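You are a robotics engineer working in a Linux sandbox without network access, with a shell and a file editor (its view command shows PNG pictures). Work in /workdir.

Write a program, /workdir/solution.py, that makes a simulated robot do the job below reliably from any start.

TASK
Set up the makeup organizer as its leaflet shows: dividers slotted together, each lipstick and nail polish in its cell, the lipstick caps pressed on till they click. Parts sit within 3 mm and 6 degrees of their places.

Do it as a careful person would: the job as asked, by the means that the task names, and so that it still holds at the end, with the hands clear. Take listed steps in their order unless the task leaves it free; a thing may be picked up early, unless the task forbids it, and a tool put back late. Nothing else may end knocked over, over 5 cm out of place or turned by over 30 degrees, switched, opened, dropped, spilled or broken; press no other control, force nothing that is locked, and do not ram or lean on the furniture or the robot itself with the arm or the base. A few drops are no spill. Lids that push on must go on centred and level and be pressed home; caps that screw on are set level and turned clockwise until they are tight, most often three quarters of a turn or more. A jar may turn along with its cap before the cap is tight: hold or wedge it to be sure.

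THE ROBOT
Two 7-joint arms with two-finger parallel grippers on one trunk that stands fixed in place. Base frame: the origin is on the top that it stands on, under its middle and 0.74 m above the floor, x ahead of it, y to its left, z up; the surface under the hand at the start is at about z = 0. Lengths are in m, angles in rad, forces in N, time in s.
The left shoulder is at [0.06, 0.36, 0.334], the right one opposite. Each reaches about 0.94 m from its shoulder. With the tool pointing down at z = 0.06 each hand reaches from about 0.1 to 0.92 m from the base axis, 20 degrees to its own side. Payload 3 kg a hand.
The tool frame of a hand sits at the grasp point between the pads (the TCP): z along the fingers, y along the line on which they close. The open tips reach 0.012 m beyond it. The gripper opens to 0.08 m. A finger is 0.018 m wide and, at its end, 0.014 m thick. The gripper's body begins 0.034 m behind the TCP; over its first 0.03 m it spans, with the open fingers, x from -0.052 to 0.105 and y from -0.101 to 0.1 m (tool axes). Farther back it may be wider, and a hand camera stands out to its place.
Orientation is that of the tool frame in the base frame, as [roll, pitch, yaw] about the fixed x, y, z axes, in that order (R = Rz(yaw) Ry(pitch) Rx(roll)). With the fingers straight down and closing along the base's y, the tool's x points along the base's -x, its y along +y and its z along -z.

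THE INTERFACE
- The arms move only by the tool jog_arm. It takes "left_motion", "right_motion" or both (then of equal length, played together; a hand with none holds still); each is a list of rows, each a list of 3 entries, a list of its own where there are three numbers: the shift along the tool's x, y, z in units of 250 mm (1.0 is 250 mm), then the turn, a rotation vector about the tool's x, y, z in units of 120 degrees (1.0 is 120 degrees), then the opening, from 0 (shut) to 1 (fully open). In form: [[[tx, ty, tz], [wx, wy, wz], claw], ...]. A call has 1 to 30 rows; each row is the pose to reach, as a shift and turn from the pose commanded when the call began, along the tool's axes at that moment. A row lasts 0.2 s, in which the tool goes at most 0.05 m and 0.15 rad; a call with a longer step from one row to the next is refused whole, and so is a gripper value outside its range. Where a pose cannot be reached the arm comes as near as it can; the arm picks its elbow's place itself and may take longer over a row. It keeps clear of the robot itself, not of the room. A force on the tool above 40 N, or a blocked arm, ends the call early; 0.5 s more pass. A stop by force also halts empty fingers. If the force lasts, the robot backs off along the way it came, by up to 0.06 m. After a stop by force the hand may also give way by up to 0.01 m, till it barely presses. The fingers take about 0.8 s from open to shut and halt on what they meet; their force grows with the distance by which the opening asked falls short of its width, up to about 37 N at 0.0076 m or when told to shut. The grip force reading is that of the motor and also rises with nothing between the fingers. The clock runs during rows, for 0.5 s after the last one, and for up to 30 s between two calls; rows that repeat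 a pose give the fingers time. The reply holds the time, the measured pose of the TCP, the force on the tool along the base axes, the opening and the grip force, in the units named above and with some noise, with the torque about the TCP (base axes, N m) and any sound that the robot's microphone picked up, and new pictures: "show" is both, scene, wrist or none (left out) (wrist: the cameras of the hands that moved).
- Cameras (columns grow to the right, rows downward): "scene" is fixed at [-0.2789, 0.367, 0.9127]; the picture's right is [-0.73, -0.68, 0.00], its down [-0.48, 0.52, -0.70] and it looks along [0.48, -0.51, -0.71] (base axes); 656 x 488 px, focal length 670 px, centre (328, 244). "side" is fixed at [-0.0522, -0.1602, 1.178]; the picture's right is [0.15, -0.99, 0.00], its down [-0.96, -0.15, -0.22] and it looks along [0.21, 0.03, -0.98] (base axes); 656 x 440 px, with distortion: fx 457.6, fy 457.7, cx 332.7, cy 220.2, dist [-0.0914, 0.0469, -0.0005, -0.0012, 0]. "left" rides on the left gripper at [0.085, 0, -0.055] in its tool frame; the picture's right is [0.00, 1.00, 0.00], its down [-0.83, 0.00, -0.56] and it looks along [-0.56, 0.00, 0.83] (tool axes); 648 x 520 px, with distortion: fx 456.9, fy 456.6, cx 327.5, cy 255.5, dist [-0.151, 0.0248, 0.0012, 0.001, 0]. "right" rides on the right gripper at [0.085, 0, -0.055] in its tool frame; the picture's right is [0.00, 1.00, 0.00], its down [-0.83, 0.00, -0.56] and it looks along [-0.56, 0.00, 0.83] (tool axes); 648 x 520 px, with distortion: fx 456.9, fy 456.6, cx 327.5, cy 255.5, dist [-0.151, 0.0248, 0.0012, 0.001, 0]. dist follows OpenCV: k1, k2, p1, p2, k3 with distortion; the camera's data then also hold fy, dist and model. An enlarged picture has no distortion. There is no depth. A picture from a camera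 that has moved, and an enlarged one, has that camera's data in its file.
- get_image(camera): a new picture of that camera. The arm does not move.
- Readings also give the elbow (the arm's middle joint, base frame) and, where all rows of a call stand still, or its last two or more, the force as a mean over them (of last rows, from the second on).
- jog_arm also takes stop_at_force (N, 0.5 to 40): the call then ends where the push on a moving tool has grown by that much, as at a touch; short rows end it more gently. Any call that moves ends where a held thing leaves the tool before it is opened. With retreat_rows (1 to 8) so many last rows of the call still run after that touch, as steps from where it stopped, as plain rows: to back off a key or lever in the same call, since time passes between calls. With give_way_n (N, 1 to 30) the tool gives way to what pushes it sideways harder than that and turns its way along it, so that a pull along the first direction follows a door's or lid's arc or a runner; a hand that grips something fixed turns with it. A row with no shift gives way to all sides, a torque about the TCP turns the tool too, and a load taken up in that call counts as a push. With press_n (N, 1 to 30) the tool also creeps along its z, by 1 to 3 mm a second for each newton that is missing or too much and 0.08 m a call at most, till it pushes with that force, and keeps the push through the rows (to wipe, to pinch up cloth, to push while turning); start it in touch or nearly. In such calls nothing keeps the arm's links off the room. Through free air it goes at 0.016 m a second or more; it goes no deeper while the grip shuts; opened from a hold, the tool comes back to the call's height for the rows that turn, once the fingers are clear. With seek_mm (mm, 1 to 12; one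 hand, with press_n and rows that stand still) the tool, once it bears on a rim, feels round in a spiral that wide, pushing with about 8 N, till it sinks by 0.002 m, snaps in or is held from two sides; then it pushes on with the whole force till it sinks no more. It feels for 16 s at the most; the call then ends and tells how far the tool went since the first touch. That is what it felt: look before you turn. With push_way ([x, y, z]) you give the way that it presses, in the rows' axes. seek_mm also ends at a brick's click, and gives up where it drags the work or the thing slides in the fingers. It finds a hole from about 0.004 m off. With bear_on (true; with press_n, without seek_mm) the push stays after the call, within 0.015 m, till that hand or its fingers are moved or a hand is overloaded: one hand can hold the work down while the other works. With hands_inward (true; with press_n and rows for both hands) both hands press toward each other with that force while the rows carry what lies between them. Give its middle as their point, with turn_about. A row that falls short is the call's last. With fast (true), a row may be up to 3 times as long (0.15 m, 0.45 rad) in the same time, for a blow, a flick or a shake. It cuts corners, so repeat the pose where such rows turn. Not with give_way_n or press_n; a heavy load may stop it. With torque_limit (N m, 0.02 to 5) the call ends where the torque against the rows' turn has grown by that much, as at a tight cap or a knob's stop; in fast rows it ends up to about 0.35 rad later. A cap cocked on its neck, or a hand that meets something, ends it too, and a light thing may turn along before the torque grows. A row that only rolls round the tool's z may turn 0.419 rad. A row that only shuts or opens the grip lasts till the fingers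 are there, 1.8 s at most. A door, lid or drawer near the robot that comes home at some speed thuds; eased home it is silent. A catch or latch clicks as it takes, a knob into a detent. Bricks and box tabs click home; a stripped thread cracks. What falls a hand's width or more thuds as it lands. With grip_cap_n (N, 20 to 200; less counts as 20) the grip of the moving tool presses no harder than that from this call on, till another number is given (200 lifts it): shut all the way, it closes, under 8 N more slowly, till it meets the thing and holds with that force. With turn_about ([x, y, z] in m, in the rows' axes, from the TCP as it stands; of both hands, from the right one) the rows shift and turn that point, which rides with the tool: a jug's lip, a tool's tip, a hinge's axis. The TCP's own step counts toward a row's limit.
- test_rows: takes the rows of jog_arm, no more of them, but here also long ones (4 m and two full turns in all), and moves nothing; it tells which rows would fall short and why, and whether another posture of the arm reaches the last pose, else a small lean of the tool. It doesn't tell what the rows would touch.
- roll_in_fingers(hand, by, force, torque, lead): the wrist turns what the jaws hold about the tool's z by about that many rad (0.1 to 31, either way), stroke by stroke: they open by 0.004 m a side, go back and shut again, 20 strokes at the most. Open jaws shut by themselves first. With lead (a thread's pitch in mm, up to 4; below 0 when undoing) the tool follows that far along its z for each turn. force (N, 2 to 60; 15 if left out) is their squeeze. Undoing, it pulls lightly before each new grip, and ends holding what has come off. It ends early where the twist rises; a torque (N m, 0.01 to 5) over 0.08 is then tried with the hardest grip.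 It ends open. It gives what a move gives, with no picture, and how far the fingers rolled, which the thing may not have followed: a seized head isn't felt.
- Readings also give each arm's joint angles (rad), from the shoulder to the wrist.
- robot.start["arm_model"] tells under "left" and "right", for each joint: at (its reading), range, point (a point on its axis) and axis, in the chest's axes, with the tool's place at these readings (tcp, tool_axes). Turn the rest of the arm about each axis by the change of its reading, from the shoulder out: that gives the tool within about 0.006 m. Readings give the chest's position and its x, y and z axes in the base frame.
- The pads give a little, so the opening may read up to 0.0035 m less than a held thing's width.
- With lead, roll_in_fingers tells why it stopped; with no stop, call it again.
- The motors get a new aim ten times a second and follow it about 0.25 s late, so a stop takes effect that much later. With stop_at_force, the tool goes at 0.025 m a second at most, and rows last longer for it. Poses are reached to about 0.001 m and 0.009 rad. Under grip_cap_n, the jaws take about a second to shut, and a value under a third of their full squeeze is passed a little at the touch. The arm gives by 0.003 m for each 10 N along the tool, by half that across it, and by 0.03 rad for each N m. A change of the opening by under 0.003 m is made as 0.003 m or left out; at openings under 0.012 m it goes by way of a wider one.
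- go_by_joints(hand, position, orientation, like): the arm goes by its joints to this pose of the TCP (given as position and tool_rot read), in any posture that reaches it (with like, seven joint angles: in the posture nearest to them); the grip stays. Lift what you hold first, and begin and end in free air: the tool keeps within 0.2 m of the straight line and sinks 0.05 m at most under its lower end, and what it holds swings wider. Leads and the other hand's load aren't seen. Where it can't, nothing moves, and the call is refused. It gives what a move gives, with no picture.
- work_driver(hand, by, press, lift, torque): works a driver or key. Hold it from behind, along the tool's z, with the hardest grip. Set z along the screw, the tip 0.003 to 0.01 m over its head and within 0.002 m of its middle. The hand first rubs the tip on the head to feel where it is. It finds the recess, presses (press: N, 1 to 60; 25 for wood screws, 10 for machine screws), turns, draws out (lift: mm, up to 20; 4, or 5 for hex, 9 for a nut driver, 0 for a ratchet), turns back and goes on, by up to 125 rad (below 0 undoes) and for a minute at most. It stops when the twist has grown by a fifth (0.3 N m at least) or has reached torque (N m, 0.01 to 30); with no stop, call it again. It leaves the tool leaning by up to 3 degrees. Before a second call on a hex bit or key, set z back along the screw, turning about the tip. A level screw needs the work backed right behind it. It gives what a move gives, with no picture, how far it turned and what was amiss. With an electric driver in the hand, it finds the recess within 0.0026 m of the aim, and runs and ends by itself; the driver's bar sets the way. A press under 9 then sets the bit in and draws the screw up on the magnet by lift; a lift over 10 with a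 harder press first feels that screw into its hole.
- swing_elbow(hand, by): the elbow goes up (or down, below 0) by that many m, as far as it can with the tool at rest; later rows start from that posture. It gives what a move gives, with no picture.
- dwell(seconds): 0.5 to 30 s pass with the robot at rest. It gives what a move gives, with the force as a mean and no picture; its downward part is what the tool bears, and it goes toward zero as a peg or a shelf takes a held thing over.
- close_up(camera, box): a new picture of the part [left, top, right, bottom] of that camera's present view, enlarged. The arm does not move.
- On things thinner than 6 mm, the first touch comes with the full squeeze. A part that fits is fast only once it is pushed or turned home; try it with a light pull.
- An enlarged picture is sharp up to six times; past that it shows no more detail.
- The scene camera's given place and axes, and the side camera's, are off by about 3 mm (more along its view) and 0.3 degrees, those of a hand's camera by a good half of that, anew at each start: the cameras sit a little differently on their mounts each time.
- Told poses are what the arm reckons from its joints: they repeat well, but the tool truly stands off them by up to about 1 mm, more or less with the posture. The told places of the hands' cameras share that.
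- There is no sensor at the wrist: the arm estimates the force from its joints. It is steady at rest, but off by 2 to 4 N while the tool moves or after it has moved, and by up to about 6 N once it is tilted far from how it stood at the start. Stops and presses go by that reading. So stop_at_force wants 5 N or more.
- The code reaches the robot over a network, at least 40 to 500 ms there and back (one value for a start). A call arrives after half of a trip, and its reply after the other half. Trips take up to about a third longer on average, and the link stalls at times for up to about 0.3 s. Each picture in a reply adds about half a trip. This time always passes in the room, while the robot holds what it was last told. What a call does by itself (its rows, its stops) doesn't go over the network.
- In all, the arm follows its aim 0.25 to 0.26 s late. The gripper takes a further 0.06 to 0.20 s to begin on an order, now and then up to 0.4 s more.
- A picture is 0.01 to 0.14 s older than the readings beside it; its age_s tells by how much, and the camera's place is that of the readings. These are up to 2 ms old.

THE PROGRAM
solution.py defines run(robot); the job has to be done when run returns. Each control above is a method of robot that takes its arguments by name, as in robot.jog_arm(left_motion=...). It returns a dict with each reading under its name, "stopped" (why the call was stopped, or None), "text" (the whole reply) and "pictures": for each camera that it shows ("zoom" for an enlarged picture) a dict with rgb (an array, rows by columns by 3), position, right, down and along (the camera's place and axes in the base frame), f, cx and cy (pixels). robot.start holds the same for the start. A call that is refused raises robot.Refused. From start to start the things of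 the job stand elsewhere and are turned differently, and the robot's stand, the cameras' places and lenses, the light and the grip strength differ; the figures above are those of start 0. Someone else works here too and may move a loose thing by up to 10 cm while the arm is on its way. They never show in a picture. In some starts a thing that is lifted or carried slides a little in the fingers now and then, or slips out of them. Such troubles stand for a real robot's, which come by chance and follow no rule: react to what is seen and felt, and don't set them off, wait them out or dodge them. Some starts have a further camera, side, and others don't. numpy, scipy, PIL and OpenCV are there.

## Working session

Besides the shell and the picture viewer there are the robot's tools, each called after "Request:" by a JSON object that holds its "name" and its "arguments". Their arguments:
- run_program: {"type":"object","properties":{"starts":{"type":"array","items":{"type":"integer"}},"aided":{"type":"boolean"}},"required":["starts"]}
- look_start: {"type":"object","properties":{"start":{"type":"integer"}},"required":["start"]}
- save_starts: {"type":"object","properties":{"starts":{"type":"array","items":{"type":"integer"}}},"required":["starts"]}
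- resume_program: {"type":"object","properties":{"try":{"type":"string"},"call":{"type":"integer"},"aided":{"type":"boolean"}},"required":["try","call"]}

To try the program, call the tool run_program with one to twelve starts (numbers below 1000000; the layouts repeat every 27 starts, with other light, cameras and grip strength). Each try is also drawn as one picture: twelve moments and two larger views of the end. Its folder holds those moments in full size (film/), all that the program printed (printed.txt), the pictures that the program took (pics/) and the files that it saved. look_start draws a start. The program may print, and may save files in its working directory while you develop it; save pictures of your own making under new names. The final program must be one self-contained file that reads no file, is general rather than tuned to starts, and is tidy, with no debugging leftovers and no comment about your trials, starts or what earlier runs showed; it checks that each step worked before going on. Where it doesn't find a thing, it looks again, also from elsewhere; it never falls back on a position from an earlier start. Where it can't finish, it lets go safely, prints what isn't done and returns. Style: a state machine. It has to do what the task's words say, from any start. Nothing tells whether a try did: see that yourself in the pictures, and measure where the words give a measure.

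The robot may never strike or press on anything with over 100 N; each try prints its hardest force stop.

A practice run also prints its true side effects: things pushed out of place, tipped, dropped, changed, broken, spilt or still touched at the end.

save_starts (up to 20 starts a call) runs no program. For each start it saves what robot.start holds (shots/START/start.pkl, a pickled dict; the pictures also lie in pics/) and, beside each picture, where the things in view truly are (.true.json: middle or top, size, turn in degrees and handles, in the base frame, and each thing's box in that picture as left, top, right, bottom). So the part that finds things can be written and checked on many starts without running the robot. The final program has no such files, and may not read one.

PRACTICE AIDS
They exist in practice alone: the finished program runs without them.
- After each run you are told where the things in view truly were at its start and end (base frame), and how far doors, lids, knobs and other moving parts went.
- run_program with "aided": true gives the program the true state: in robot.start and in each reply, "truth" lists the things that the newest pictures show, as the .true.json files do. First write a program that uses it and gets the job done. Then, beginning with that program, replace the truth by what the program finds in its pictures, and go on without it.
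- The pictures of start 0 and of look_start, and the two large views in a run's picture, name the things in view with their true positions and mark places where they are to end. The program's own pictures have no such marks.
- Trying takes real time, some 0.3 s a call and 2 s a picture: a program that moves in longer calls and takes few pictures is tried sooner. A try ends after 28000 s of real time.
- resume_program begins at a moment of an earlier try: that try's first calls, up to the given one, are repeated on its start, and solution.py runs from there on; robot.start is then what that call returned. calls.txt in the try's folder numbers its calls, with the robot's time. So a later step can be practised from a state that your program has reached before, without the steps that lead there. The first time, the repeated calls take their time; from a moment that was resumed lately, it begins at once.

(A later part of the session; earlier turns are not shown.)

```bash
cd /workdir/dev; cat src/h_job.py
```

```text
# ---------------------------------------------------------------- the job

OVERVIEW = [(0.4, 0.22), (0.15, -0.04), (0.45, -0.1), (0.3, -0.3), (0.2, -0.56), (0.55, -0.55)]
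SEARCH_GRID = np.array([(x, y) for x in (0.1, 0.33, 0.56) for y in (-0.7, -0.42, -0.14, 0.14, 0.42)])
CALIBRATION_VIEWS = [(0.17, 0, 0), (0.33, 34, 90), (0.2, 60, 180), (0.2, -12, 270), (0.3, 62, 0), (0.17, 34, 180),
                     (0.3, -8, 90)]
FAST, SLOW, CREEP = 15 * MM, 3 * MM, 1 * MM
ENTRY, RIM, FINGER_TIP = 34 * MM, 22.7 * MM, 12 * MM
NUDGES = [(0, 0), (-0.8, 0), (0.8, 0), (0, 0.8), (0, -0.8), (-1.7, 0), (1.7, 0)]
TRAY_HALVES = [[(x, -0.044, 0), (x + 0.09, 0.044, 0.06)] for x in (-0.09, 0)]
MOST_SETBACKS, MOST_REPEATS, MOST_PICKS = 60, 12, 10


def is_large(change):
    return norm(change[:3]) > 15 * MM or norm(change[3:]) > 12 * DEG


class Job:
    """A state machine: each state is a method that does one step and returns the next state."""

    def __init__(self, robot):
        self.table = Table()
        self.driver = Driver(robot, self.table)
        self.room = self.driver.room
        self.places = leaflet_places(self.table)
        self.place = self.arm = self.grasp = self.target = self.view = None
        self.setbacks, self.picks, self.examinations = (collections.Counter() for _ in range(3))
        self.troubles = (Setback, robot.Refused)
        self.misses = 0
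        self.inspected = False

    def run(self):
        state = self.survey
        while state:
            try:
                state = state()
            except self.troubles as setback:
                print("setback:", setback)
                self.setbacks[str(setback)] += 1
                hopeless = self.setbacks.total() > MOST_SETBACKS or self.setbacks[str(setback)] > MOST_REPEATS
                state = self.give_up if hopeless else self.recover

    # ---- looking

    def planner(self):
        return Planner(self.room, self.driver.shunned)

    def look(self, arm):
        self.view = self.driver.picture(arm)
        self.table.update([self.view])
        return self.view

    def view_of(self, point, distance, arms, pitches=(34, 22, 46, 10), yaws=CIRCLE[::2]):
        """Bring a camera to look at a point and take a picture, or return None."""
        balls, options = self.room.obstacles(), []
        for rank, pitch in enumerate(pitches):
            for arm, yaw in itertools.product(arms, yaws):
                pose = viewing_pose(point, distance, yaw, pitch * DEG)
                if min(self.room.hand_gap(pose, FULL_OPENING, balls), self.room.hand_height(pose, 0) - 0.04) > 0.02:
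                    found = self.room.best_posture(arm, [pose], shun=self.driver.shunned)
                    if found:
                        options.append((found[0] + 0.3 * rank + 0.1 * abs(found[1] - arm.joints).max(), arm, found[1]))
            if any(option[0] < 0.3 * rank + 0.6 for option in options):
                break
        for _, arm, joints in sorted(options, key=lambda option: option[0])[:3]:
            if self.driver.try_to_bring(arm, joints):
                return self.driver.picture(arm)
        return None

    def survey(self):
        left, right = self.driver.arms
        for arm in self.driver.arms:
            self.driver.jog(arm, above(arm.aim, max(0, 0.35 - arm.pose[Z, 3])))
        views = [self.view_of((x, y, 0), 0.46, [left if y > -0.2 else right]) for x, y in OVERVIEW]
        views = [view for view in views if view]
        self.table.update(views)
        self.table.find_wall(views)
        return self.choose

    def calibrate(self):
        tray = self.table.tray
        arm = next(arm for arm in self.driver.arms[::-1] if not arm.calibrated)
        views = [self.view_of(tray.middle, distance, [arm], (pitch, (pitch + 34) / 2),
                              heading(tray.pose[:3, X]) + np.radians([yaw, yaw - 35, yaw + 35]))
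                 for distance, pitch, yaw in CALIBRATION_VIEWS]
        views = [view for view in views if view]
        self.table.find_front(views)
        arm.calibrated = calibrate(arm, views, self.table) < 1.8 * MM
        if not arm.calibrated:
            arm.mount_error = np.eye(4)
            self.table.update(views[-1:])
            raise Setback("the views of the tray disagree")
        return self.choose

    def search(self):
        """Look for what is lost, near where it was first, and each time from other places and with other turns."""
        random = np.random.default_rng(self.setbacks.total())
        near = [thing.last_seen[:2, 3] for thing in self.table.lost() if thing.last_seen is not None]
        spots = sorted(SEARCH_GRID + random.uniform(-0.06, 0.06, SEARCH_GRID.shape),
                       key=lambda spot: norm(spot - (near[0] if near else OVERVIEW[2])))
        for x, y in near + spots:
            view = self.view_of((x, y, 0), 0.42, self.driver.arms, yaws=random.choice(CIRCLE, 7, replace=False))
            if view:
                self.table.update([view])
            if not self.table.lost():
                return self.choose
        raise Setback("not found: " + ", ".join(thing.name for thing in self.table.lost()))

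    def examine(self):
        """Look at one end of a cap, to learn which is the open one. Where that fails twice, move it into the open."""
        cap = self.unexamined_caps()[0]
        self.examinations[cap] += 1
        if self.examinations[cap] > 2:
            del self.examinations[cap]
            planner = self.planner()
            pick = planner.relay_pick([cap], None) or planner.clearing_pick([cap])
            if pick:
                return self.begin(pick, None)
            cap.lose()
            raise Setback("a cap can be neither seen nor taken")
        view = self.view_of(cap.middle, 0.19, self.driver.arms, (-4, 6, -14),
                            heading(cap.pose[:3, Z]) + np.radians([0, 180, 25, -25, 155, -155]))
        if view:
            self.table.update([view])
            if self.confirm(cap, [view]):
                self.table.find_mouth(cap, view)
            if cap.examined:
                del self.examinations[cap]
            else:
                self.driver.shunned.append((view.arm.name, view.arm.joints))
        return self.choose

    def unexamined_caps(self):
        return [part for part in self.table.parts if part.kind == CAP and not part.examined]

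    def confirm(self, thing, views):
        """Measure a resting thing. Tells whether the views show it; it is lost if they show that it is not there."""
        table, believed = self.table, thing.pose
        if believed is not None:
            if table.measure(thing, views) > FAIR_FIT:
                return True
            likeness, sights = table.settle(thing, views, 6 * MM)
            if likeness > FAIR_LIKENESS and sights > 0.15:
                return True
            thing.pose = believed
            if judge(thing, views, table.known(thing))[1] < 0.3:
                return False
            thing.lose()
        raise Setback("the %s is not where it was" % thing.name)

    def look_closely(self, arm, thing):
        """Measure a resting thing, after what it rests on, from where the hand is. Tells whether it was seen."""
        view = self.look(arm)
        if thing.base is not None:
            self.confirm(thing.base, [view])
        return self.confirm(thing, [view]) and self.confirm(thing, [self.driver.close_up(view, thing.skin)])

    def look_at_load(self, view):
        arm = view.arm
        self.table.measure_held(arm.load, self.driver.close_up(view, arm.load.skin))

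    # ---- one part

    def choose(self):
        table = self.table
        if table.lost():
            return self.search
        if not all(arm.calibrated for arm in self.driver.arms):
            return self.calibrate
        self.place = place = next((place for place in self.places if not place.is_done()), None)
        if self.arm and self.arm.load:
            self.place = place if place and self.arm.load in place.parts else None
            return self.carry
        if self.unchecked_dividers():
            return self.check_seating
        for self.place in self.places:
            if self.place.kind == CAP and self.place.occupant():
                return self.press
        self.place, placed = place, [other.occupant() for other in self.places]
        if not self.inspected and (place is None or any(part not in placed for part in table.riders(table.tray))):
            return self.inspect
        if place is None:
            return self.finish
        if place.kind == CAP and self.unexamined_caps():
            return self.examine
        things = [part for part in place.parts if part in table.parts and part not in placed]
        return self.begin(*self.next_pick(things, place))

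    def begin(self, pick, place):
        if self.picks[pick.grasp.thing] >= MOST_PICKS:
            raise Setback("the %s has been taken too often" % pick.grasp.thing.name)
        self.arm, self.grasp, self.target, self.place = pick.reach.arm, pick.grasp, pick.reach, place
        return self.approach

    def next_pick(self, things, place):
        """What to take next, and the place that it is for: None if it only has to be moved aside."""
        planner = self.planner()
        pick = place.kind not in (LONG, SHORT) and planner.early_pick(self.places, things)
        if pick and self.picks[pick.grasp.thing] < 3:
            return pick, None
        pick = planner.direct_pick(things, place) or planner.relay_pick(things, place)
        if pick:
            return pick, place
        pick = planner.clearing_pick(things)
        if pick:
            return pick, None
        raise Setback("no way to take the " + things[0].name)

    def approach(self):
        """Come down to the part in two stages, and aim anew at each."""
        driver, table, arm, grasp, thing = self.driver, self.table, self.arm, self.grasp, self.grasp.thing
        grip = inverse(thing.pose) @ grasp.pose
        driver.set_opening(arm, grasp.opening)
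        driver.bring(arm, self.target.joints)
        pose, low = grasp.pose, thing.balls()[:, Z].max() + 12 * MM - self.room.hand_height(grasp.pose, 0)
        for height in (min(max(low, 35 * MM), HOVER), None):
            if not self.look_closely(arm, thing) and not height:
                driver.shunned.append((arm.name, self.target.joints))
                raise Setback("the %s could not be seen" % thing.name)
            for other in table.known(table.leaflet, thing):
                if height and other.base is None and norm(other.middle - thing.middle) < 0.1:
                    table.measure(other, showing(other, [self.view]))
            change, pose = twist_between(pose, thing.pose @ grip), thing.pose @ grip
            if (is_large(change) or (thing.kind == CAP and self.place and not thing.examined)
                    or self.room.hand_gap(pose, grasp.opening, self.room.obstacles()) < 1.2 * MM):
                raise Setback("things near the %s have moved" % thing.name)
            driver.jog(arm, above(pose, arm.aim[Z, 3] - pose[Z, 3], self.target.way), FAST)
            if height and not driver.feel(arm, above(pose, height, self.target.way), SLOW, 12):
                driver.shunned.append((arm.name, self.target.joints))
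                raise Setback("the hand met something above the " + thing.name)
        self.grasp = grasp._replace(pose=pose)
        return self.take

    def take(self):
        driver, arm, grasp, thing = self.driver, self.arm, self.grasp, self.grasp.thing
        if not driver.feel(arm, grasp.pose, SLOW, 12):
            driver.shunned.append((arm.name, self.target.joints))
            raise Setback("the hand met something on its way to the " + thing.name)
        driver.set_opening(arm, 0)
        if not max(grasp.width - 4.5 * MM, 0.6 * MM) < arm.gap < grasp.width + 2 * MM:
            driver.set_opening(arm, grasp.opening)
            raise Setback("the fingers did not close on the " + thing.name)
        miss = twist_between(arm.pose, grasp.pose)
        thing.base, thing.examined = arm, thing.examined and not thing.is_divider
        thing.local = thing.hold = twist_pose(miss * (1, 0, 1, 0, 1, 0)) @ grasp.hold
        arm.load, arm.held_gap, self.misses, self.inspected = thing, arm.gap, 0, False
        self.picks[thing] += 1
        self.rise(arm)
        return self.carry

    def rise(self, arm):
        start, way = arm.aim, self.target.way if self.target and self.target.arm is arm else UP
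        self.driver.jog(arm, above(start, 30 * MM, way), SLOW)
        self.driver.jog(arm, above(start, HOVER, way), FAST)

    def carry(self):
        arm, place, thing = self.arm, self.place, self.arm.load
        self.look_at_load(self.driver.picture(arm))
        planner, self.grasp = self.planner(), self.grasp._replace(hold=thing.hold)
        self.target = place and self.misses < len(NUDGES) and planner.put_in(arm, self.grasp, place)
        state = self.insert if self.target else self.set_down
        self.target = self.target or planner.put_aside(arm, self.grasp, place)[1]
        if self.target is None:
            raise Setback("no way to put down the " + thing.name)
        self.driver.bring(arm, self.target.joints)
        return state

    def aim_at_place(self, views):
        """Measure the held thing and its place in more pictures. Gives the tool pose at which it is in place."""
        place, thing, tray = self.place, self.arm.load, self.table.tray
        is_close = bool(views)
        views.append(self.look(self.arm))
        self.confirm(tray, views)
        if is_close:
            foot = apply(place.nearest_pose(thing), thing.shape.skin[thing.shape.skin[:, Z] < 20 * MM])
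            views.append(self.driver.close_up(views[-1], np.concatenate([thing.skin, foot])))
            self.table.measure_held(thing, views[-1])
        else:
            self.look_at_load(views[-1])
        if not self.confirm(place.lipstick or tray, views) and is_close:
            raise Setback("the place of the %s could not be seen" % thing.name)
        seat = place.nearest_pose(thing) @ inverse(thing.local)
        if is_large(twist_between(self.target.pose, above(seat, place.release_height))):
            raise Setback("the place of the %s has moved" % thing.name)
        return seat

    def slot_entry(self, seat):
        """Tool poses that dip one end of the long divider into its slot, lay it against the wall, and level it."""
        thing = self.arm.load
        end = np.sign(thing.local[X, X]) * thing.shape.bounds[1, X]
        corner = seat @ thing.local @ shift(x=end)
        return [corner @ shift(x=np.sign(end) * outward * MM, z=height * MM) @ turn(Y, rise * MM / (2 * end))
                @ shift(x=-end) @ inverse(thing.local)
                for outward, height, rise in ((-1.5, 30, 8), (-1.5, 18, 8), (1.5, 18, 8), (1.5, 18, 0))]

    def insert(self):
        driver, arm, place, thing, views = self.driver, self.arm, self.place, self.arm.load, []
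        seat = self.aim_at_place(views)
        driver.jog(arm, above(seat, arm.aim[Z, 3] - seat[Z, 3]), FAST)
        self.misses += 1
        if not driver.feel(arm, above(seat, ENTRY), SLOW, 12):
            raise Setback("the %s met something above the tray" % thing.name)
        seat = self.aim_at_place(views)
        forward = unit(seat[:3, X] * (1, 1, 0))
        along, across = NUDGES[(self.misses - 1) % len(NUDGES)]
        seat = shift(*(along * forward + across * np.cross((0, 0, 1), forward)) * MM) @ seat
        if thing.is_divider:
            self.slot_in(seat)
        else:
            driver.feel(arm, above(seat, ENTRY - 2 * MM), CREEP, 8)
            self.sink(seat, place.release_height or -2.5 * MM, 8)
        goal = place.nearest_pose(thing)
        left = thing.middle[Z] - apply(goal, thing.shape.middle)[Z]
        print("inserted", thing.name, "left %.1f" % (left * 1e3))
        if (left > place.release_height + (8 if thing.is_divider else 2.5) * MM
                or place.miss(thing)[1] > TOLERANCE[place.kind][1]):
            raise Setback("the %s did not go in" % thing.name)
        self.let_go(self.table.tray, goal if thing.is_divider or place.kind == CAP else thing.pose)
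        return self.check

    def sink(self, seat, height, force):
        """Lower the hand gently from where it is aimed to a height over its seat. Tells whether it got there."""
        aim = self.arm.aim
        return self.driver.feel(self.arm, above(aim, seat[Z, 3] + height - aim[Z, 3]), CREEP, force)

    def slot_in(self, seat):
        """Lower a divider into its slots, and push it home if it sticks near the bottom."""
        arm = self.arm
        entry = self.slot_entry(seat) if arm.load.kind == LONG else [above(seat, ENTRY - 2 * MM)]
        if all(self.driver.feel(arm, pose, CREEP, 8) for pose in entry):
            self.sink(seat, -2.5 * MM, 8)
            if 1 * MM < arm.pose[Z, 3] - seat[Z, 3] < 10 * MM:
                self.sink(seat, -5 * MM, 22)

    def set_down(self):
        arm, thing = self.arm, self.arm.load
        self.look_at_load(self.look(arm))
        pose = self.target.pose
        drop = (pose @ thing.local)[Z, 3] + thing.shape.lowest((pose @ thing.local)[:3, :3])
        pose = above(pose, -drop)
        self.driver.feel(arm, above(pose, 6 * MM), SLOW, 12)
        self.driver.feel(arm, above(pose, -1.5 * MM), CREEP, 6)
        self.let_go(None, thing.pose)
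        return self.check

    def let_go(self, base, pose):
        arm = self.arm
        arm.load.put_on(base, pose)
        arm.load = None
        self.driver.set_opening(arm, self.grasp.width + RELEASE_PLAY)
        self.rise(arm)

    def check(self):
        self.look_closely(self.arm, self.grasp.thing)
        return self.choose

    def check_seating(self):
        """Look at a divider from the side, since a hand sees it edge on and so cannot tell how deep it sits."""
        divider, tray = self.unchecked_dividers()[0], self.table.tray
        view = self.view_of(divider.middle, 0.2, self.driver.arms, (-4, 6, -12),
                            heading(divider.pose[:3, X]) + np.radians([90, -90, 70, -70, 110, -110, 50, -50, 130, -130]))
        if view is None:
            raise Setback("no way to look at the " + divider.name)
        self.table.update([view])
        if self.confirm(tray, [view]):
            views = [self.driver.close_up(view, np.concatenate([divider.skin, divider.skin + 0.02 * UP]))]
            if self.table.measure_seating(divider, divider.pose, views) > FAIR_FIT:
                divider.examined = True
                return self.choose
        self.driver.shunned.append((view.arm.name, view.arm.joints))
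        raise Setback("the %s could not be seen in its slots" % divider.name)

    def unchecked_dividers(self):
        return [part for part in self.table.riders(self.table.tray) if part.is_divider and not part.examined]

    def press(self):
        """Press a cap that sits loosely on its lipstick home with the shut fingers."""
        driver, place, planner = self.driver, self.place, self.planner()
        cap = place.occupant()
        top = shift(*apply(place.poses()[0], (0, 0, cap.shape.bounds[1, Z] + FINGER_TIP)))
        balls = self.room.obstacles(cap)
        poses = [top @ turn(Z, heading(self.table.tray.pose[:3, X]) + yaw) @ TOOL_DOWN for yaw in CIRCLE[::2]]
        reaches = [planner.reach(arm, pose) for arm in driver.arms for pose in poses
                   if self.room.hand_gap(pose, 0, balls) > 3 * MM]
        if not any(reaches):
            raise Setback("no way to press the " + place.name)
        reach = min(filter(None, reaches), key=lambda reach: reach.cost + (reach.arm is not self.arm))
        arm = self.arm = reach.arm
        self.inspected = False
        driver.set_opening(arm, 0)
        driver.bring(arm, reach.joints)
        self.look_closely(arm, cap)
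        pose = make_pose(np.r_[cap.middle[:2], reach.pose[Z, 3]], reach.pose[:3, :3])
        if is_large(twist_between(reach.pose, pose)):
            raise Setback("the %s has moved" % place.name)
        driver.jog(arm, above(pose, HOVER), FAST)
        clicked = driver.feel(arm, above(pose, 14 * MM), SLOW, 12) and self.push_home(pose)
        print("pressed", (arm.pose[Z, 3] - pose[Z, 3]) * 1e3, clicked)
        self.rise(arm)
        if not clicked:
            raise Setback("the %s did not click" % place.name)
        self.table.parts.remove(cap)
        place.lipstick.become(CAPPED)
        self.look_closely(arm, place.lipstick)
        return self.choose

    def push_home(self, pose):
        """Push down harder step by step, and keep the fingers from drifting sideways. Tells whether it clicked."""
        driver, arm = self.driver, self.arm
        idle = arm.force[Z]
        self.sink(pose, -2 * MM, 5)
        clicked = False
        while arm.aim[Z, 3] > pose[Z, 3] - 14 * MM:
            clicked |= "snap" in driver.reply["text"]
            if arm.force[Z] - idle > (10 if clicked else 31):
                break
            drift = arm.pose[:2, 3] - pose[:2, 3]
            if not driver.jog(arm, shift(*-0.6 * drift, -1.2 * MM) @ arm.aim, pause=1):
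                break
        return clicked or "snap" in driver.reply["text"]

    def inspect(self):
        """Measure all that is in the tray from two sides."""
        tray, sightings = self.table.tray, collections.defaultdict(list)
        for side in (math.pi / 2, -math.pi / 2):
            view = self.view_of(tray.middle, 0.22, self.driver.arms, (16, 26, 34),
                                heading(tray.pose[:3, X]) + side + np.radians([0, -25, 25, -50, 50]))
            if view is None:
                continue
            self.table.update([view])
            self.confirm(tray, [view])
            views = [self.driver.close_up(view, apply(tray.pose, box_corners(np.array([half]))))
                     for half in TRAY_HALVES]
            self.confirm(tray, [view] + views)
            for part in self.table.riders(tray):
                if self.confirm(part, showing(part, views)):
                    sightings[part].append(part.local[:3, 3])
        if not sightings:
            raise Setback("the tray could not be seen")
        for part, places in sightings.items():
            part.local = make_pose(np.mean(places, 0), part.local[:3, :3])
        self.inspected = True
        return self.choose

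    def recover(self):
        for arm in self.driver.arms:
            if self.room.hand_height(arm.pose, arm.opening) < 0.09:
                self.rise(arm)
        return self.choose

    def give_up(self):
        """Put down what is held: on an open place if there is a way to one, else right under the hand."""
        arm, self.place = self.arm, None
        with contextlib.suppress(*self.troubles):
            if arm and arm.load:
                self.carry()
                self.set_down()
        with contextlib.suppress(*self.troubles):
            if arm and arm.load:
                self.driver.feel(arm, above(arm.aim, -arm.aim[Z, 3]), SLOW, 6)
                self.let_go(None, arm.load.pose)
            self.recover()
        return self.finish

    def finish(self):
        for arm in self.driver.arms:
            with contextlib.suppress(*self.troubles):
                self.driver.park(arm)
        for place in self.places:
            if not place.is_done():
                print("not done:", place.name)


def run(robot):
    Job(robot).run()
```

```bash
cd /workdir/dev; cat src/b_arm.py; cat t34.py; cat t37.py
```

```text
# ---------------------------------------------------------------- the arms and what they may hit

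UPPER_ARM = np.array([0.0825, 0, 0.316])
FOREARM = np.array([-0.0825, 0, 0.384])
WRIST_TO_TOOL = np.array([-0.088, 0, 0.207])
PARKED = np.array([-0.8, -0.3, 0.0, 2.35, 0.0, 1.09, -0.3])
READY = np.array([0.2, -0.35, 0.0, 2.4, 0.0, 1.09, 0.0])

# Balls that cover the right arm: link, centre in that link's frame, radius. The left arm mirrors it.
BALLS = np.array([
    (0, 0, 0, -0.30, 0.075), (0, -0.07, 0, -0.29, 0.08), (0, 0, 0, -0.24, 0.068), (0, 0, 0, -0.18, 0.06),
    (0, 0, 0, -0.12, 0.06), (1, 0, -0.08, 0, 0.06), (1, 0, -0.03, 0, 0.062), (1, 0, -0.025, -0.07, 0.06),
    (2, 0, 0.03, 0, 0.062), (2, 0, 0.08, 0, 0.06), (2, 0, 0.025, 0.07, 0.06), (2, 0, 0, 0.12, 0.06),
    (2, 0, 0, 0.17, 0.06), (3, 0, 0, 0.216, 0.06), (3, 0.03, 0.015, 0.265, 0.055),
    (3, 0.0825, 0.06, 0.316, 0.055), (3, 0.0825, 0.02, 0.316, 0.055), (4, 0, -0.02, 0, 0.055),
    (4, 0, -0.06, 0, 0.055), (4, -0.06, -0.01, 0.05, 0.055), (4, -0.0825, 0, 0.1, 0.06),
    (5, 0, 0, -0.22, 0.06), (5, 0, 0.04, -0.175, 0.05), (5, 0, 0.078, -0.125, 0.036),
    (5, 0, 0.088, -0.07, 0.036), (5, 0, 0.075, 0, 0.055), (6, 0, 0, 0, 0.052), (6, -0.085, 0, 0.01, 0.048),
    (6, -0.085, 0, -0.035, 0.05), (7, 0, 0, -0.135, 0.048), (7, 0, 0.075, -0.088, 0.03),
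    (7, 0, -0.075, -0.088, 0.03), (7, 0, 0, -0.08, 0.035), (7, 0, 0.078, -0.058, 0.027),
    (7, 0, -0.078, -0.058, 0.027), (7, 0.087, 0, -0.058, 0.025)])
BALL_LINK, BALL_CENTRE, BALL_RADIUS = BALLS[:, 0].astype(int), BALLS[:, 1:4], BALLS[:, 4]
OWN_PAIRS = np.array([(i, j) for i, j in itertools.combinations(range(len(BALLS)), 2)
                      if (BALL_LINK[i] <= 1 and BALL_LINK[j] >= 5) or (BALL_LINK[i] <= 3 and BALL_LINK[j] >= 6)
                      or (BALL_LINK[i] == 5 and BALL_CENTRE[i, Z] < -0.1 and BALL_CENTRE[j, Z] > -0.1
                          and BALL_LINK[j] == 7)])
TRUNK = np.array([(0.015 - 0.225 * z, 0, z, 0.025) for z in np.arange(0.1, 0.76, 0.03)]
                 + [(x, 0, 0.08, 0.032) for x in (-0.09, -0.05, -0.01, 0.035)] + [(0, 0, 0.025, 0.05)]
                 + [(-0.14, y, 0.82, 0.07) for y in (-0.05, 0, 0.05)])
# The robot keeps its hands out of these balls round the foot of each arm, given from the shoulder.
BERTH = np.array([(0, 0, z, 0.106) for z in (-0.3, -0.265, -0.23, -0.195)] + [(-0.07, 0, -0.29, 0.106)])
ABOVE_THINGS, ABOVE_LEAFLET = 0.07, 0.27
ARM_MARGIN = 0.012
HAND_MARGIN = 0.022
JOINT_WEIGHTS = np.array([1, 1, 1, 1, 0.6, 0.6, 0.3])
FULL_OPENING = 0.08


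def hand_boxes(opening):
    """The lowest and highest corners of boxes that cover a hand, in its tool frame."""
    half = opening / 2
    return np.array([
        [(-0.032, -0.102, -0.125), (0.032, 0.102, -0.034)],
        [(-0.045, -0.045, -0.21), (0.045, 0.045, -0.1)],
        [(-0.052, -0.05, -0.1), (-0.03, 0.05, -0.043)],
        [(0.03, -0.018, -0.09), (0.09, 0.018, -0.046)],
        [(0.09, -0.018, -0.09), (0.104, 0.018, -0.055)],
        [(-0.009, half, -0.008), (0.009, half + 0.0145, 0.012)],
        [(-0.009, -half - 0.0145, -0.008), (0.009, -half, 0.012)],
        [(-0.0105, half, -0.034), (0.0105, half + 0.026, -0.008)],
        [(-0.0105, -half - 0.026, -0.034), (0.0105, -half, -0.008)]])


def box_corners(boxes):
    picks = np.array(list(itertools.product((0, 1), repeat=3)))
    return boxes[:, picks, np.arange(3)].reshape(-1, 3)


def box_gap(boxes, pose, balls):
    """The least distance between boxes that ride on a pose and balls (x, y, z, radius)."""
    local = (balls[:, :3] - pose[:3, 3]) @ pose[:3, :3]
    near = ((local > boxes[:, 0].min(0) - 0.04 - balls[:, 3:]) & (local < boxes[:, 1].max(0) + 0.04 + balls[:, 3:])).all(1)
    if not near.any():
        return 0.04
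    local = local[near, None]
    beyond = np.maximum(boxes[:, 0] - local, local - boxes[:, 1])
    distance = norm(np.maximum(beyond, 0)) + np.minimum(beyond.max(-1), 0)
    return min(0.04, (distance - balls[near, 3:]).min())


class Arm:
    """One arm's kinematics, and what it was last told."""

    def __init__(self, name, start):
        model = start["arm_model"][name]
        self.name = name
        self.shoulder = np.array(start["chest position"]) + model["point"][0]
        self.mirror = np.array([1.0, np.sign(model["axis"][0][Z]), 1.0])
        self.limits = np.array(model["range"])
        self.joints = self.pose = self.aim = self.force = self.gap = None
        self.opening = FULL_OPENING
        self.load = self.held_gap = None
        self.mount_error = np.eye(4)
        self.calibrated = False
        self.mat_tint = None

    def read(self, reply):
        name = self.name
        self.joints = np.array(reply[name + "_joint angles"])
        self.pose = make_pose(reply[name + "_position"],
                              Rotation.from_euler("xyz", reply[name + "_tool_rot"]).as_matrix())
        self.force = np.array(reply[name + "_ft_force"])
        self.gap = reply[name + "_finger_gap"]

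    @staticmethod
    def chain(joints):
        """Origins and axes of the links of a right arm, about its shoulder."""
        axes = [np.broadcast_to(np.eye(3), joints.shape[:-1] + (3, 3))]
        for k in range(7):
            axes.append(axes[-1] @ rot(Y if k % 2 else Z, joints[..., k]))
        elbow = axes[3] @ UPPER_ARM
        wrist = elbow + axes[4] @ FOREARM
        return [0 * elbow] * 4 + [elbow, wrist, wrist, wrist + axes[6] @ WRIST_TO_TOOL], axes

    def to_chain(self, pose):
        return (pose[:3, 3] - self.shoulder) * self.mirror, pose[:3, :3] * np.outer(self.mirror, self.mirror)

    def tool_at(self, joints):
        origins, axes = self.chain(joints)
        poses = np.tile(np.eye(4), joints.shape[:-1] + (1, 1))
        poses[..., :3, :3] = axes[7] * np.outer(self.mirror, self.mirror)
        poses[..., :3, 3] = origins[7] * self.mirror + self.shoulder
        return poses

    def ball_centres(self, joints):
        origins, axes = self.chain(joints)
        origins, axes = np.stack(origins, -2)[..., BALL_LINK, :], np.stack(axes, -3)[..., BALL_LINK, :, :]
        return (origins + (axes @ BALL_CENTRE[:, :, None])[..., 0]) * self.mirror + self.shoulder

    def balls(self, joints=None):
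        return np.column_stack([self.ball_centres(self.joints if joints is None else joints), BALL_RADIUS])

    def joint_room(self, joints):
        return np.minimum(joints - self.limits[:, 0], self.limits[:, 1] - joints).min(-1)

    def postures(self, pose):
        """The joint angles that reach a pose, for a sweep of the last joint."""
        position, rotation = self.to_chain(pose)
        q7 = np.arange(self.limits[6, 0], self.limits[6, 1], 0.04)
        hand = rotation @ rot(Z, -q7)
        wrist = position - hand @ WRIST_TO_TOOL
        upper, fore = norm(UPPER_ARM), norm(FOREARM)
        bend = (norm(wrist) ** 2 - upper ** 2 - fore ** 2) / (2 * upper * fore)
        q4 = (np.arccos(np.clip(bend, -1, 1)) + math.atan2(UPPER_ARM[X], UPPER_ARM[Z])
              - math.atan2(FOREARM[X], FOREARM[Z]))
        in_forearm = rot(Y, -q4) @ UPPER_ARM + FOREARM
        in_hand = np.einsum("nji,nj->ni", hand, wrist)
        sine = -in_hand[:, Y] / in_forearm[:, X]
        valid = (abs(bend) < 1) & (abs(sine) < 1)
        hand, q4, q7, in_forearm, in_hand, sine = (a[valid] for a in (hand, q4, q7, in_forearm, in_hand, sine))
        found = []
        for q5 in (np.arcsin(sine), wrap(math.pi - np.arcsin(sine))):
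            q6 = wrap(np.arctan2(in_forearm[:, X] * np.cos(q5), in_forearm[:, Z])
                      - np.arctan2(in_hand[:, X], in_hand[:, Z]))
            axes = hand @ rot(Y, -q6) @ rot(Z, -q5) @ rot(Y, -q4)
            q1 = np.arctan2(axes[:, Y, Z], axes[:, X, Z])
            q2 = np.arccos(np.clip(axes[:, Z, Z], -1, 1))
            q3 = np.arctan2(axes[:, Z, Y], -axes[:, Z, X])
            found.append(np.column_stack([q1, q2, q3, q4, q5, q6, q7]))
            found.append(np.column_stack([wrap(q1 + math.pi), -q2, wrap(q3 + math.pi), q4, q5, q6, q7]))
        found = np.concatenate(found)
        return found[self.joint_room(found) > 0]

    def follow(self, joints, pose):
        """The least change of these postures that brings the tool to a nearby pose, and which got there."""
        position, rotation = self.to_chain(pose)
        for _ in range(4):
            origins, axes = self.chain(joints)
            error = np.hstack([position - origins[7],
                               Rotation.from_matrix(rotation @ axes[7].transpose(0, 2, 1)).as_rotvec()])
            lines = np.stack([axes[k + 1][..., Y if k % 2 else Z] for k in range(7)], 1)
            levers = origins[7][:, None] - np.stack(origins[1:], 1)
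            jacobian = np.concatenate([np.cross(lines, levers), lines], 2)
            normal = jacobian.transpose(0, 2, 1) @ jacobian + 1e-5 * np.eye(6)
            joints = joints + (jacobian @ np.linalg.solve(normal, error[..., None]))[..., 0]
        return joints, norm(error) < 0.002

    def strain(self, joints):
        """How awkward postures are: twisted, stretched or near the end of a joint's range."""
        return (0.4 * abs(joints[..., 2]) + 0.4 * abs(joints[..., 4]) + 0.08 * abs(joints[..., 6] + 0.4)
                + 6 * np.maximum(0.25 - self.joint_room(joints), 0) + 1.5 * np.maximum(1.2 - joints[..., 3], 0)
                + 2 * np.maximum(0.35 - joints[..., 5], 0) + 1.5 * np.maximum(abs(joints[..., 0]) - 1.9, 0))

    def is_near(self, joints, distance):
        """Whether all links are within a distance of where they are in a posture."""
        return norm(self.ball_centres(joints) - self.ball_centres(self.joints)).max() < distance


class Room:
    """Distances between the robot and everything else."""

    def __init__(self, arms, table):
        self.arms, self.table = arms, table

    def other(self, arm):
        return next(a for a in self.arms if a is not arm)

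    @property
    def floor(self):
        """How low a hand may go: it stays high until the leaflet has been found."""
        return ABOVE_LEAFLET if self.table.leaflet.pose is None else 0.0

    def obstacles(self, *but):
        """The trunk, the arms' feet and the surfaces of all things that are not in a hand, as balls."""
        fixed = np.concatenate([TRUNK] + [arm.balls()[BALL_LINK == 0] for arm in self.arms]) + (0, 0, 0, 6 * MM)
        return np.concatenate([fixed] + [thing.balls() for thing in self.table.known(*but)
                                         if thing.base not in self.arms])

    def hand_gap(self, pose, opening, balls):
        """The least distance of a hand from the balls and the edge of the work space."""
        boxes = hand_boxes(opening)
        corners = apply(pose, box_corners(boxes))
        return min(box_gap(boxes, pose, balls), self.table.inside(corners).min())

    def hand_height(self, pose, opening):
        return apply(pose, box_corners(hand_boxes(opening)))[:, Z].min() - self.floor

    def arm_gap(self, arm, joints, other_joints=None):
        """For each posture, the least distance of the links from the robot itself and from the room."""
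        centres = arm.ball_centres(joints)
        first, second = OWN_PAIRS.T
        gaps = [norm(centres[:, first] - centres[:, second]) - BALL_RADIUS[first] - BALL_RADIUS[second]]
        berth = np.concatenate([BERTH + np.append(each.shoulder, 0) for each in self.arms])
        gaps.append((norm(centres[:, BALL_LINK == 7, None] - berth[:, :3]) - berth[:, 3]).min(-1)
                    - BALL_RADIUS[BALL_LINK == 7] + ARM_MARGIN)
        centres, radii = centres[:, BALL_LINK >= 2], BALL_RADIUS[BALL_LINK >= 2]
        links = BALL_LINK[BALL_LINK >= 2] < 7
        balls = np.concatenate([TRUNK, self.other(arm).balls(other_joints)])
        flat = centres.reshape(-1, 3)
        squares = (flat ** 2).sum(1)[:, None] + (balls[:, :3] ** 2).sum(1) - 2 * flat @ balls[:, :3].T
        gaps.append((np.sqrt(np.maximum(squares, 0)) - balls[:, 3]).min(1).reshape(len(joints), -1) - radii - 0.008)
        lowest = np.maximum(ABOVE_THINGS, self.floor * (centres[:, links, X] > 0.3))
        gaps.append(centres[:, links, Z] - radii[links] - lowest)
        gaps.append(self.table.inside(centres) - radii + 0.015)
        if self.table.leaflet.pose is not None:
            gaps.append(self.table.leaflet.distance(centres[:, links]) - radii[links] - 0.005)
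        return np.concatenate(gaps, 1).min(1)

    def best_posture(self, arm, poses, other_joints=PARKED, shun=()):
        """The easiest way for an arm to run straight through the poses: (cost, first joints) or None.

        The last pose is the tightest, so the search begins there and works back.
        """
        joints = arm.postures(poses[-1])
        cost = arm.strain(joints)
        order = np.argsort(cost)[arm.joint_room(joints[np.argsort(cost)]) > 0.04]
        if not len(order):
            return None
        joints, cost = joints[order], cost[order]
        gap = self.arm_gap(arm, joints, other_joints)
        keep = np.flatnonzero(gap > ARM_MARGIN)
        keep = keep[::max(1, len(keep) // 24)]
        joints, cost, gap = joints[keep], cost[keep], gap[keep]
        for later, earlier in zip(poses[:0:-1], poses[-2::-1]):
            for pose in line_between(later, earlier, 0.04):
                if not len(joints):
                    return None
                moved, arrived = arm.follow(joints, pose)
                gap = np.minimum(gap, self.arm_gap(arm, moved, other_joints))
                keep = (arrived & (gap > ARM_MARGIN) & (arm.joint_room(moved) > 0.03)
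                        & (abs(moved - joints).max(1) < 0.6))
                joints, cost, gap = moved[keep], np.maximum(cost, arm.strain(moved))[keep], gap[keep]
        cost = cost + 40 * np.maximum(0.04 - gap, 0)
        for name, bad in shun:
            if name == arm.name and len(joints):
                cost[abs(joints - bad).max(1) < 0.25] = np.inf
                cost += norm(twist_between(arm.tool_at(bad), poses[0]) * np.repeat([1, 0.1], 3)) < 0.04
        if not np.isfinite(cost).any():
            return None
        return cost.min(), joints[cost.argmin()]


class Route:
    """A search for a way through free air from where an arm is to a posture. Each attempt gives another way."""

    def __init__(self, room, arm, goal, attempt):
        self.room, self.arm, self.attempt = room, arm, attempt
        self.balls = room.obstacles()
        self.ends = np.array([arm.joints, goal])
        poses = [arm.tool_at(joints) for joints in self.ends]
        self.end_places = np.array([pose[:3, 3] for pose in poses])
        self.end_arm_gaps = room.arm_gap(arm, self.ends)
        self.end_hand_gaps = np.array([self.hand_gap(pose) for pose in poses])

    def hand_gap(self, pose):
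        load, opening = self.arm.load, max(self.arm.opening, self.arm.gap)
        gap = min(self.room.hand_gap(pose, opening, self.balls), self.room.hand_height(pose, opening) - 0.03)
        return gap if load is None else min(gap, load.gap_to(pose @ load.local, self.balls))

    def is_clear(self, start, end):
        """Whether the arm can go between two postures with all joints turning evenly.

        Only near the two ends of the route may it come as close to anything as it is there.
        """
        count = max(3, math.ceil(abs(end - start).max() / 0.04))
        joints = np.linspace(start, end, count)
        needed = (self.end_arm_gaps + 0.01 * norm(joints[:, None] - self.ends)).min(1)
        if (self.room.arm_gap(self.arm, joints) < np.minimum(needed, ARM_MARGIN + 0.005) - 0.002).any():
            return False
        poses = self.arm.tool_at(joints)
        places = poses[:, :3, 3]
        if places[:, Z].min() < min(places[0, Z], places[-1, Z]) - 0.035:
            return False
        needed = (self.end_hand_gaps + 0.15 * norm(places[:, None] - self.end_places)).min(1)
        return all(self.hand_gap(pose) > min(least, HAND_MARGIN) - 0.002 for pose, least in zip(poses, needed))

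    def raised(self, joints):
        """A posture and those that bring the hand straight up from it."""
        arm, chain = self.arm, [joints]
        for rise in (0.03, 0.05, 0.07):
            higher, arrived = arm.follow(chain[-1][None], shift(z=rise) @ arm.tool_at(chain[-1]))
            if not (arrived[0] and arm.joint_room(higher[0]) > 0.02 and self.is_clear(chain[-1], higher[0])):
                break
            chain.append(higher[0])
        return chain

    def steps(self):
        """The postures to go through, each a short way from the last, or None. A load is kept low."""
        corners = self.find()
        if corners is None:
            return None
        path, stride = [self.ends[0]], (0.9, 0.6, 1.4)[self.attempt % 3]
        for corner in corners:
            count = math.ceil(norm((corner - path[-1]) * JOINT_WEIGHTS) / stride)
            path += list(np.linspace(path[-1], corner, count + 1)[1:])
        for k in 2 * list(range(1, len(path) - 1)) if self.arm.load and not self.attempt else ():
            path[k] = self.lowered(*path[k - 1:k + 2])
        return path[1:]

    def lowered(self, before, joints, after):
        pose = self.arm.tool_at(joints)
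        excess = pose[Z, 3] - self.end_places[:, Z].min()
        for share in (1, 0.6, 0.3) if excess > 0.01 else ():
            (lower,), (arrived,) = self.arm.follow(joints[None], above(pose, -share * excess))
            if (arrived and self.arm.strain(lower) < self.arm.strain(joints) + 0.3
                    and self.is_clear(before, lower) and self.is_clear(lower, after)):
                return lower
        return joints

    def find(self):
        start, goal = self.ends
        if self.attempt > 1 and self.is_clear(start, READY) and self.is_clear(READY, goal):
            return [READY, goal]
        if self.is_clear(start, goal):
            return [goal]
        trees = [[(joints, k - 1) for k, joints in enumerate(self.raised(end))] for end in self.ends]
        random, limits = np.random.default_rng(self.attempt), self.arm.limits
        grown = trees
        for count in range(500):
            for tree in grown:
                facing = trees[tree is trees[0]]
                nearest = self.nearest(facing, tree[-1][0])
                if self.is_clear(tree[-1][0], facing[nearest][0]):
                    path = self.branch(tree, len(tree) - 1)[::-1] + self.branch(facing, nearest)
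                    return self.shorten(path if tree is trees[0] else path[::-1])
            middle = (READY, start, goal, start + (goal - start) * random.random())[count % 4]
            aim = np.clip(middle + random.normal(0, min(0.02 * count, 0.7), 7), *(limits + (0.1, -0.1)).T)
            grown = [tree for tree in trees if self.grow(tree, aim)]
        return None

    def grow(self, tree, aim):
        nearest = self.nearest(tree, aim)
        origin = tree[nearest][0]
        for reach in (1.2, 0.4):
            joints = origin + (aim - origin) * min(1, reach / max(norm(aim - origin), 1e-6))
            if self.arm.tool_at(joints)[Z, 3] > 0.15 and self.is_clear(origin, joints):
                tree.append((joints, nearest))
                return True
        return False

    @staticmethod
    def nearest(tree, joints):
        return int(norm((np.array([node[0] for node in tree]) - joints) * JOINT_WEIGHTS).argmin())

    @staticmethod
    def branch(tree, index):
        found = []
        while index >= 0:
            joints, index = tree[index]
            found.append(joints)
        return found

    def shorten(self, path):
        kept, index = [], 0
        while index < len(path) - 1:
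            index = next((k for k in range(len(path) - 1, index + 1, -1) if self.is_clear(path[index], path[k])),
                         index + 1)
            kept.append(path[index])
        return kept
# teleport the rest of the job from a saved state; optional random re-placement of one cap
from off import *
import multiprocessing as mp
def play(J,verbose=False,stop=None):
    T=J.table; out=[]
    for step in range(40):
        place=next((p for p in J.places if not p.is_done()),None)
        if place is None or (stop and stop()): return True,out
        placed=[p.occupant() for p in J.places]; things=[p for p in place.parts if p in T.parts and p not in placed]
        t0=time.time()
        try: pick,pl=J.next_pick(things,place)
        except Setback as e: return False,out+[str(e)]
        th=pick.grasp.thing; arm=pick.reach.arm; P=J.planner(); J.picks[th]+=1
        put=pl and P.put_in(arm,pick.grasp,pl)
        if put:
            th.put_on(T.tray,pl.nearest_pose(th))
            if pl.kind==CAP: T.parts.remove(th); pl.lipstick.become(CAPPED)
            if verbose or pick.cost>4: out.append('%s %.1f'%(th.name[-8:],pick.cost))
        else:
            use,put=P.put_aside(arm,pick.grasp,pl)
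            if put is None: return False,out+['no put']
            th.put_on(None,put.pose@pick.grasp.hold)
            out.append('%s%s %s w%.0f c%.1f/%.1f u%.1f up%.0f (%.0fs)'%('EARLY/CLEAR '*(pl is None),th.name[-8:],arm.name[0],pick.grasp.width*1e3,pick.cost,put.cost,use,th.pose[2,2],time.time()-t0))
    return False,out+['endless']
def first_state(run):
    for f in sorted(glob.glob('/workdir/runs/%s/s*.pkl'%run)):
        R=pickle.load(open(f,'rb'))
        if R['state']=='approach': return int(f[-8:-4])
def whole(run):
    J=job_at(run,first_state(run))
    for p in J.table.parts: p.examined=True
    if J.table.high[0]==0.69: J.table.high[0]=J.table.leaflet.skin[:,0].max()+0.05
    t0=time.time(); ok,out=play(J); return run,ok,'%.0fs'%(time.time()-t0),out
if __name__=='__main__':
    with mp.Pool(2) as P:
        for r in P.imap(whole,sys.argv[1:]): print(*r,flush=True)
from off import *
def last_state(run): return int(sorted(glob.glob('/workdir/runs/%s/s*.pkl'%run))[-1][-8:-4])
def why(J,th,show=8):
    P=J.planner(); G=P.grasps(th); print('  ',th.name,th.middle.round(3),'axis',th.pose[:3,2].round(2),'grasps',len(G))
    k=0
    for g in G:
        r=[P.reach(a,g.pose) or P.slanting_reach(a,g) for a in J.driver.arms]
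        if any(r) and k<show: k+=1; print('      w%.0f tilt %.0f cam %.0f cost %.1f'%(g.width*1e3,tilt(g.pose)/DEG,heading(g.pose[:3,0])/DEG,g.cost),[x and float(round(x.cost,1)) for x in r])
if __name__=='__main__':
  for run,w in(('019_start2',.736),('019_start3',.738),('019_start15',.736),('019_start17',.688)):
    J=job_at(run,last_state(run)); J.table.high[0]=w; print(run)
    for th in J.table.parts:
        if th.base is None and (th.kind==CAP or th.middle[0]>0.6): why(J,th,4)
```

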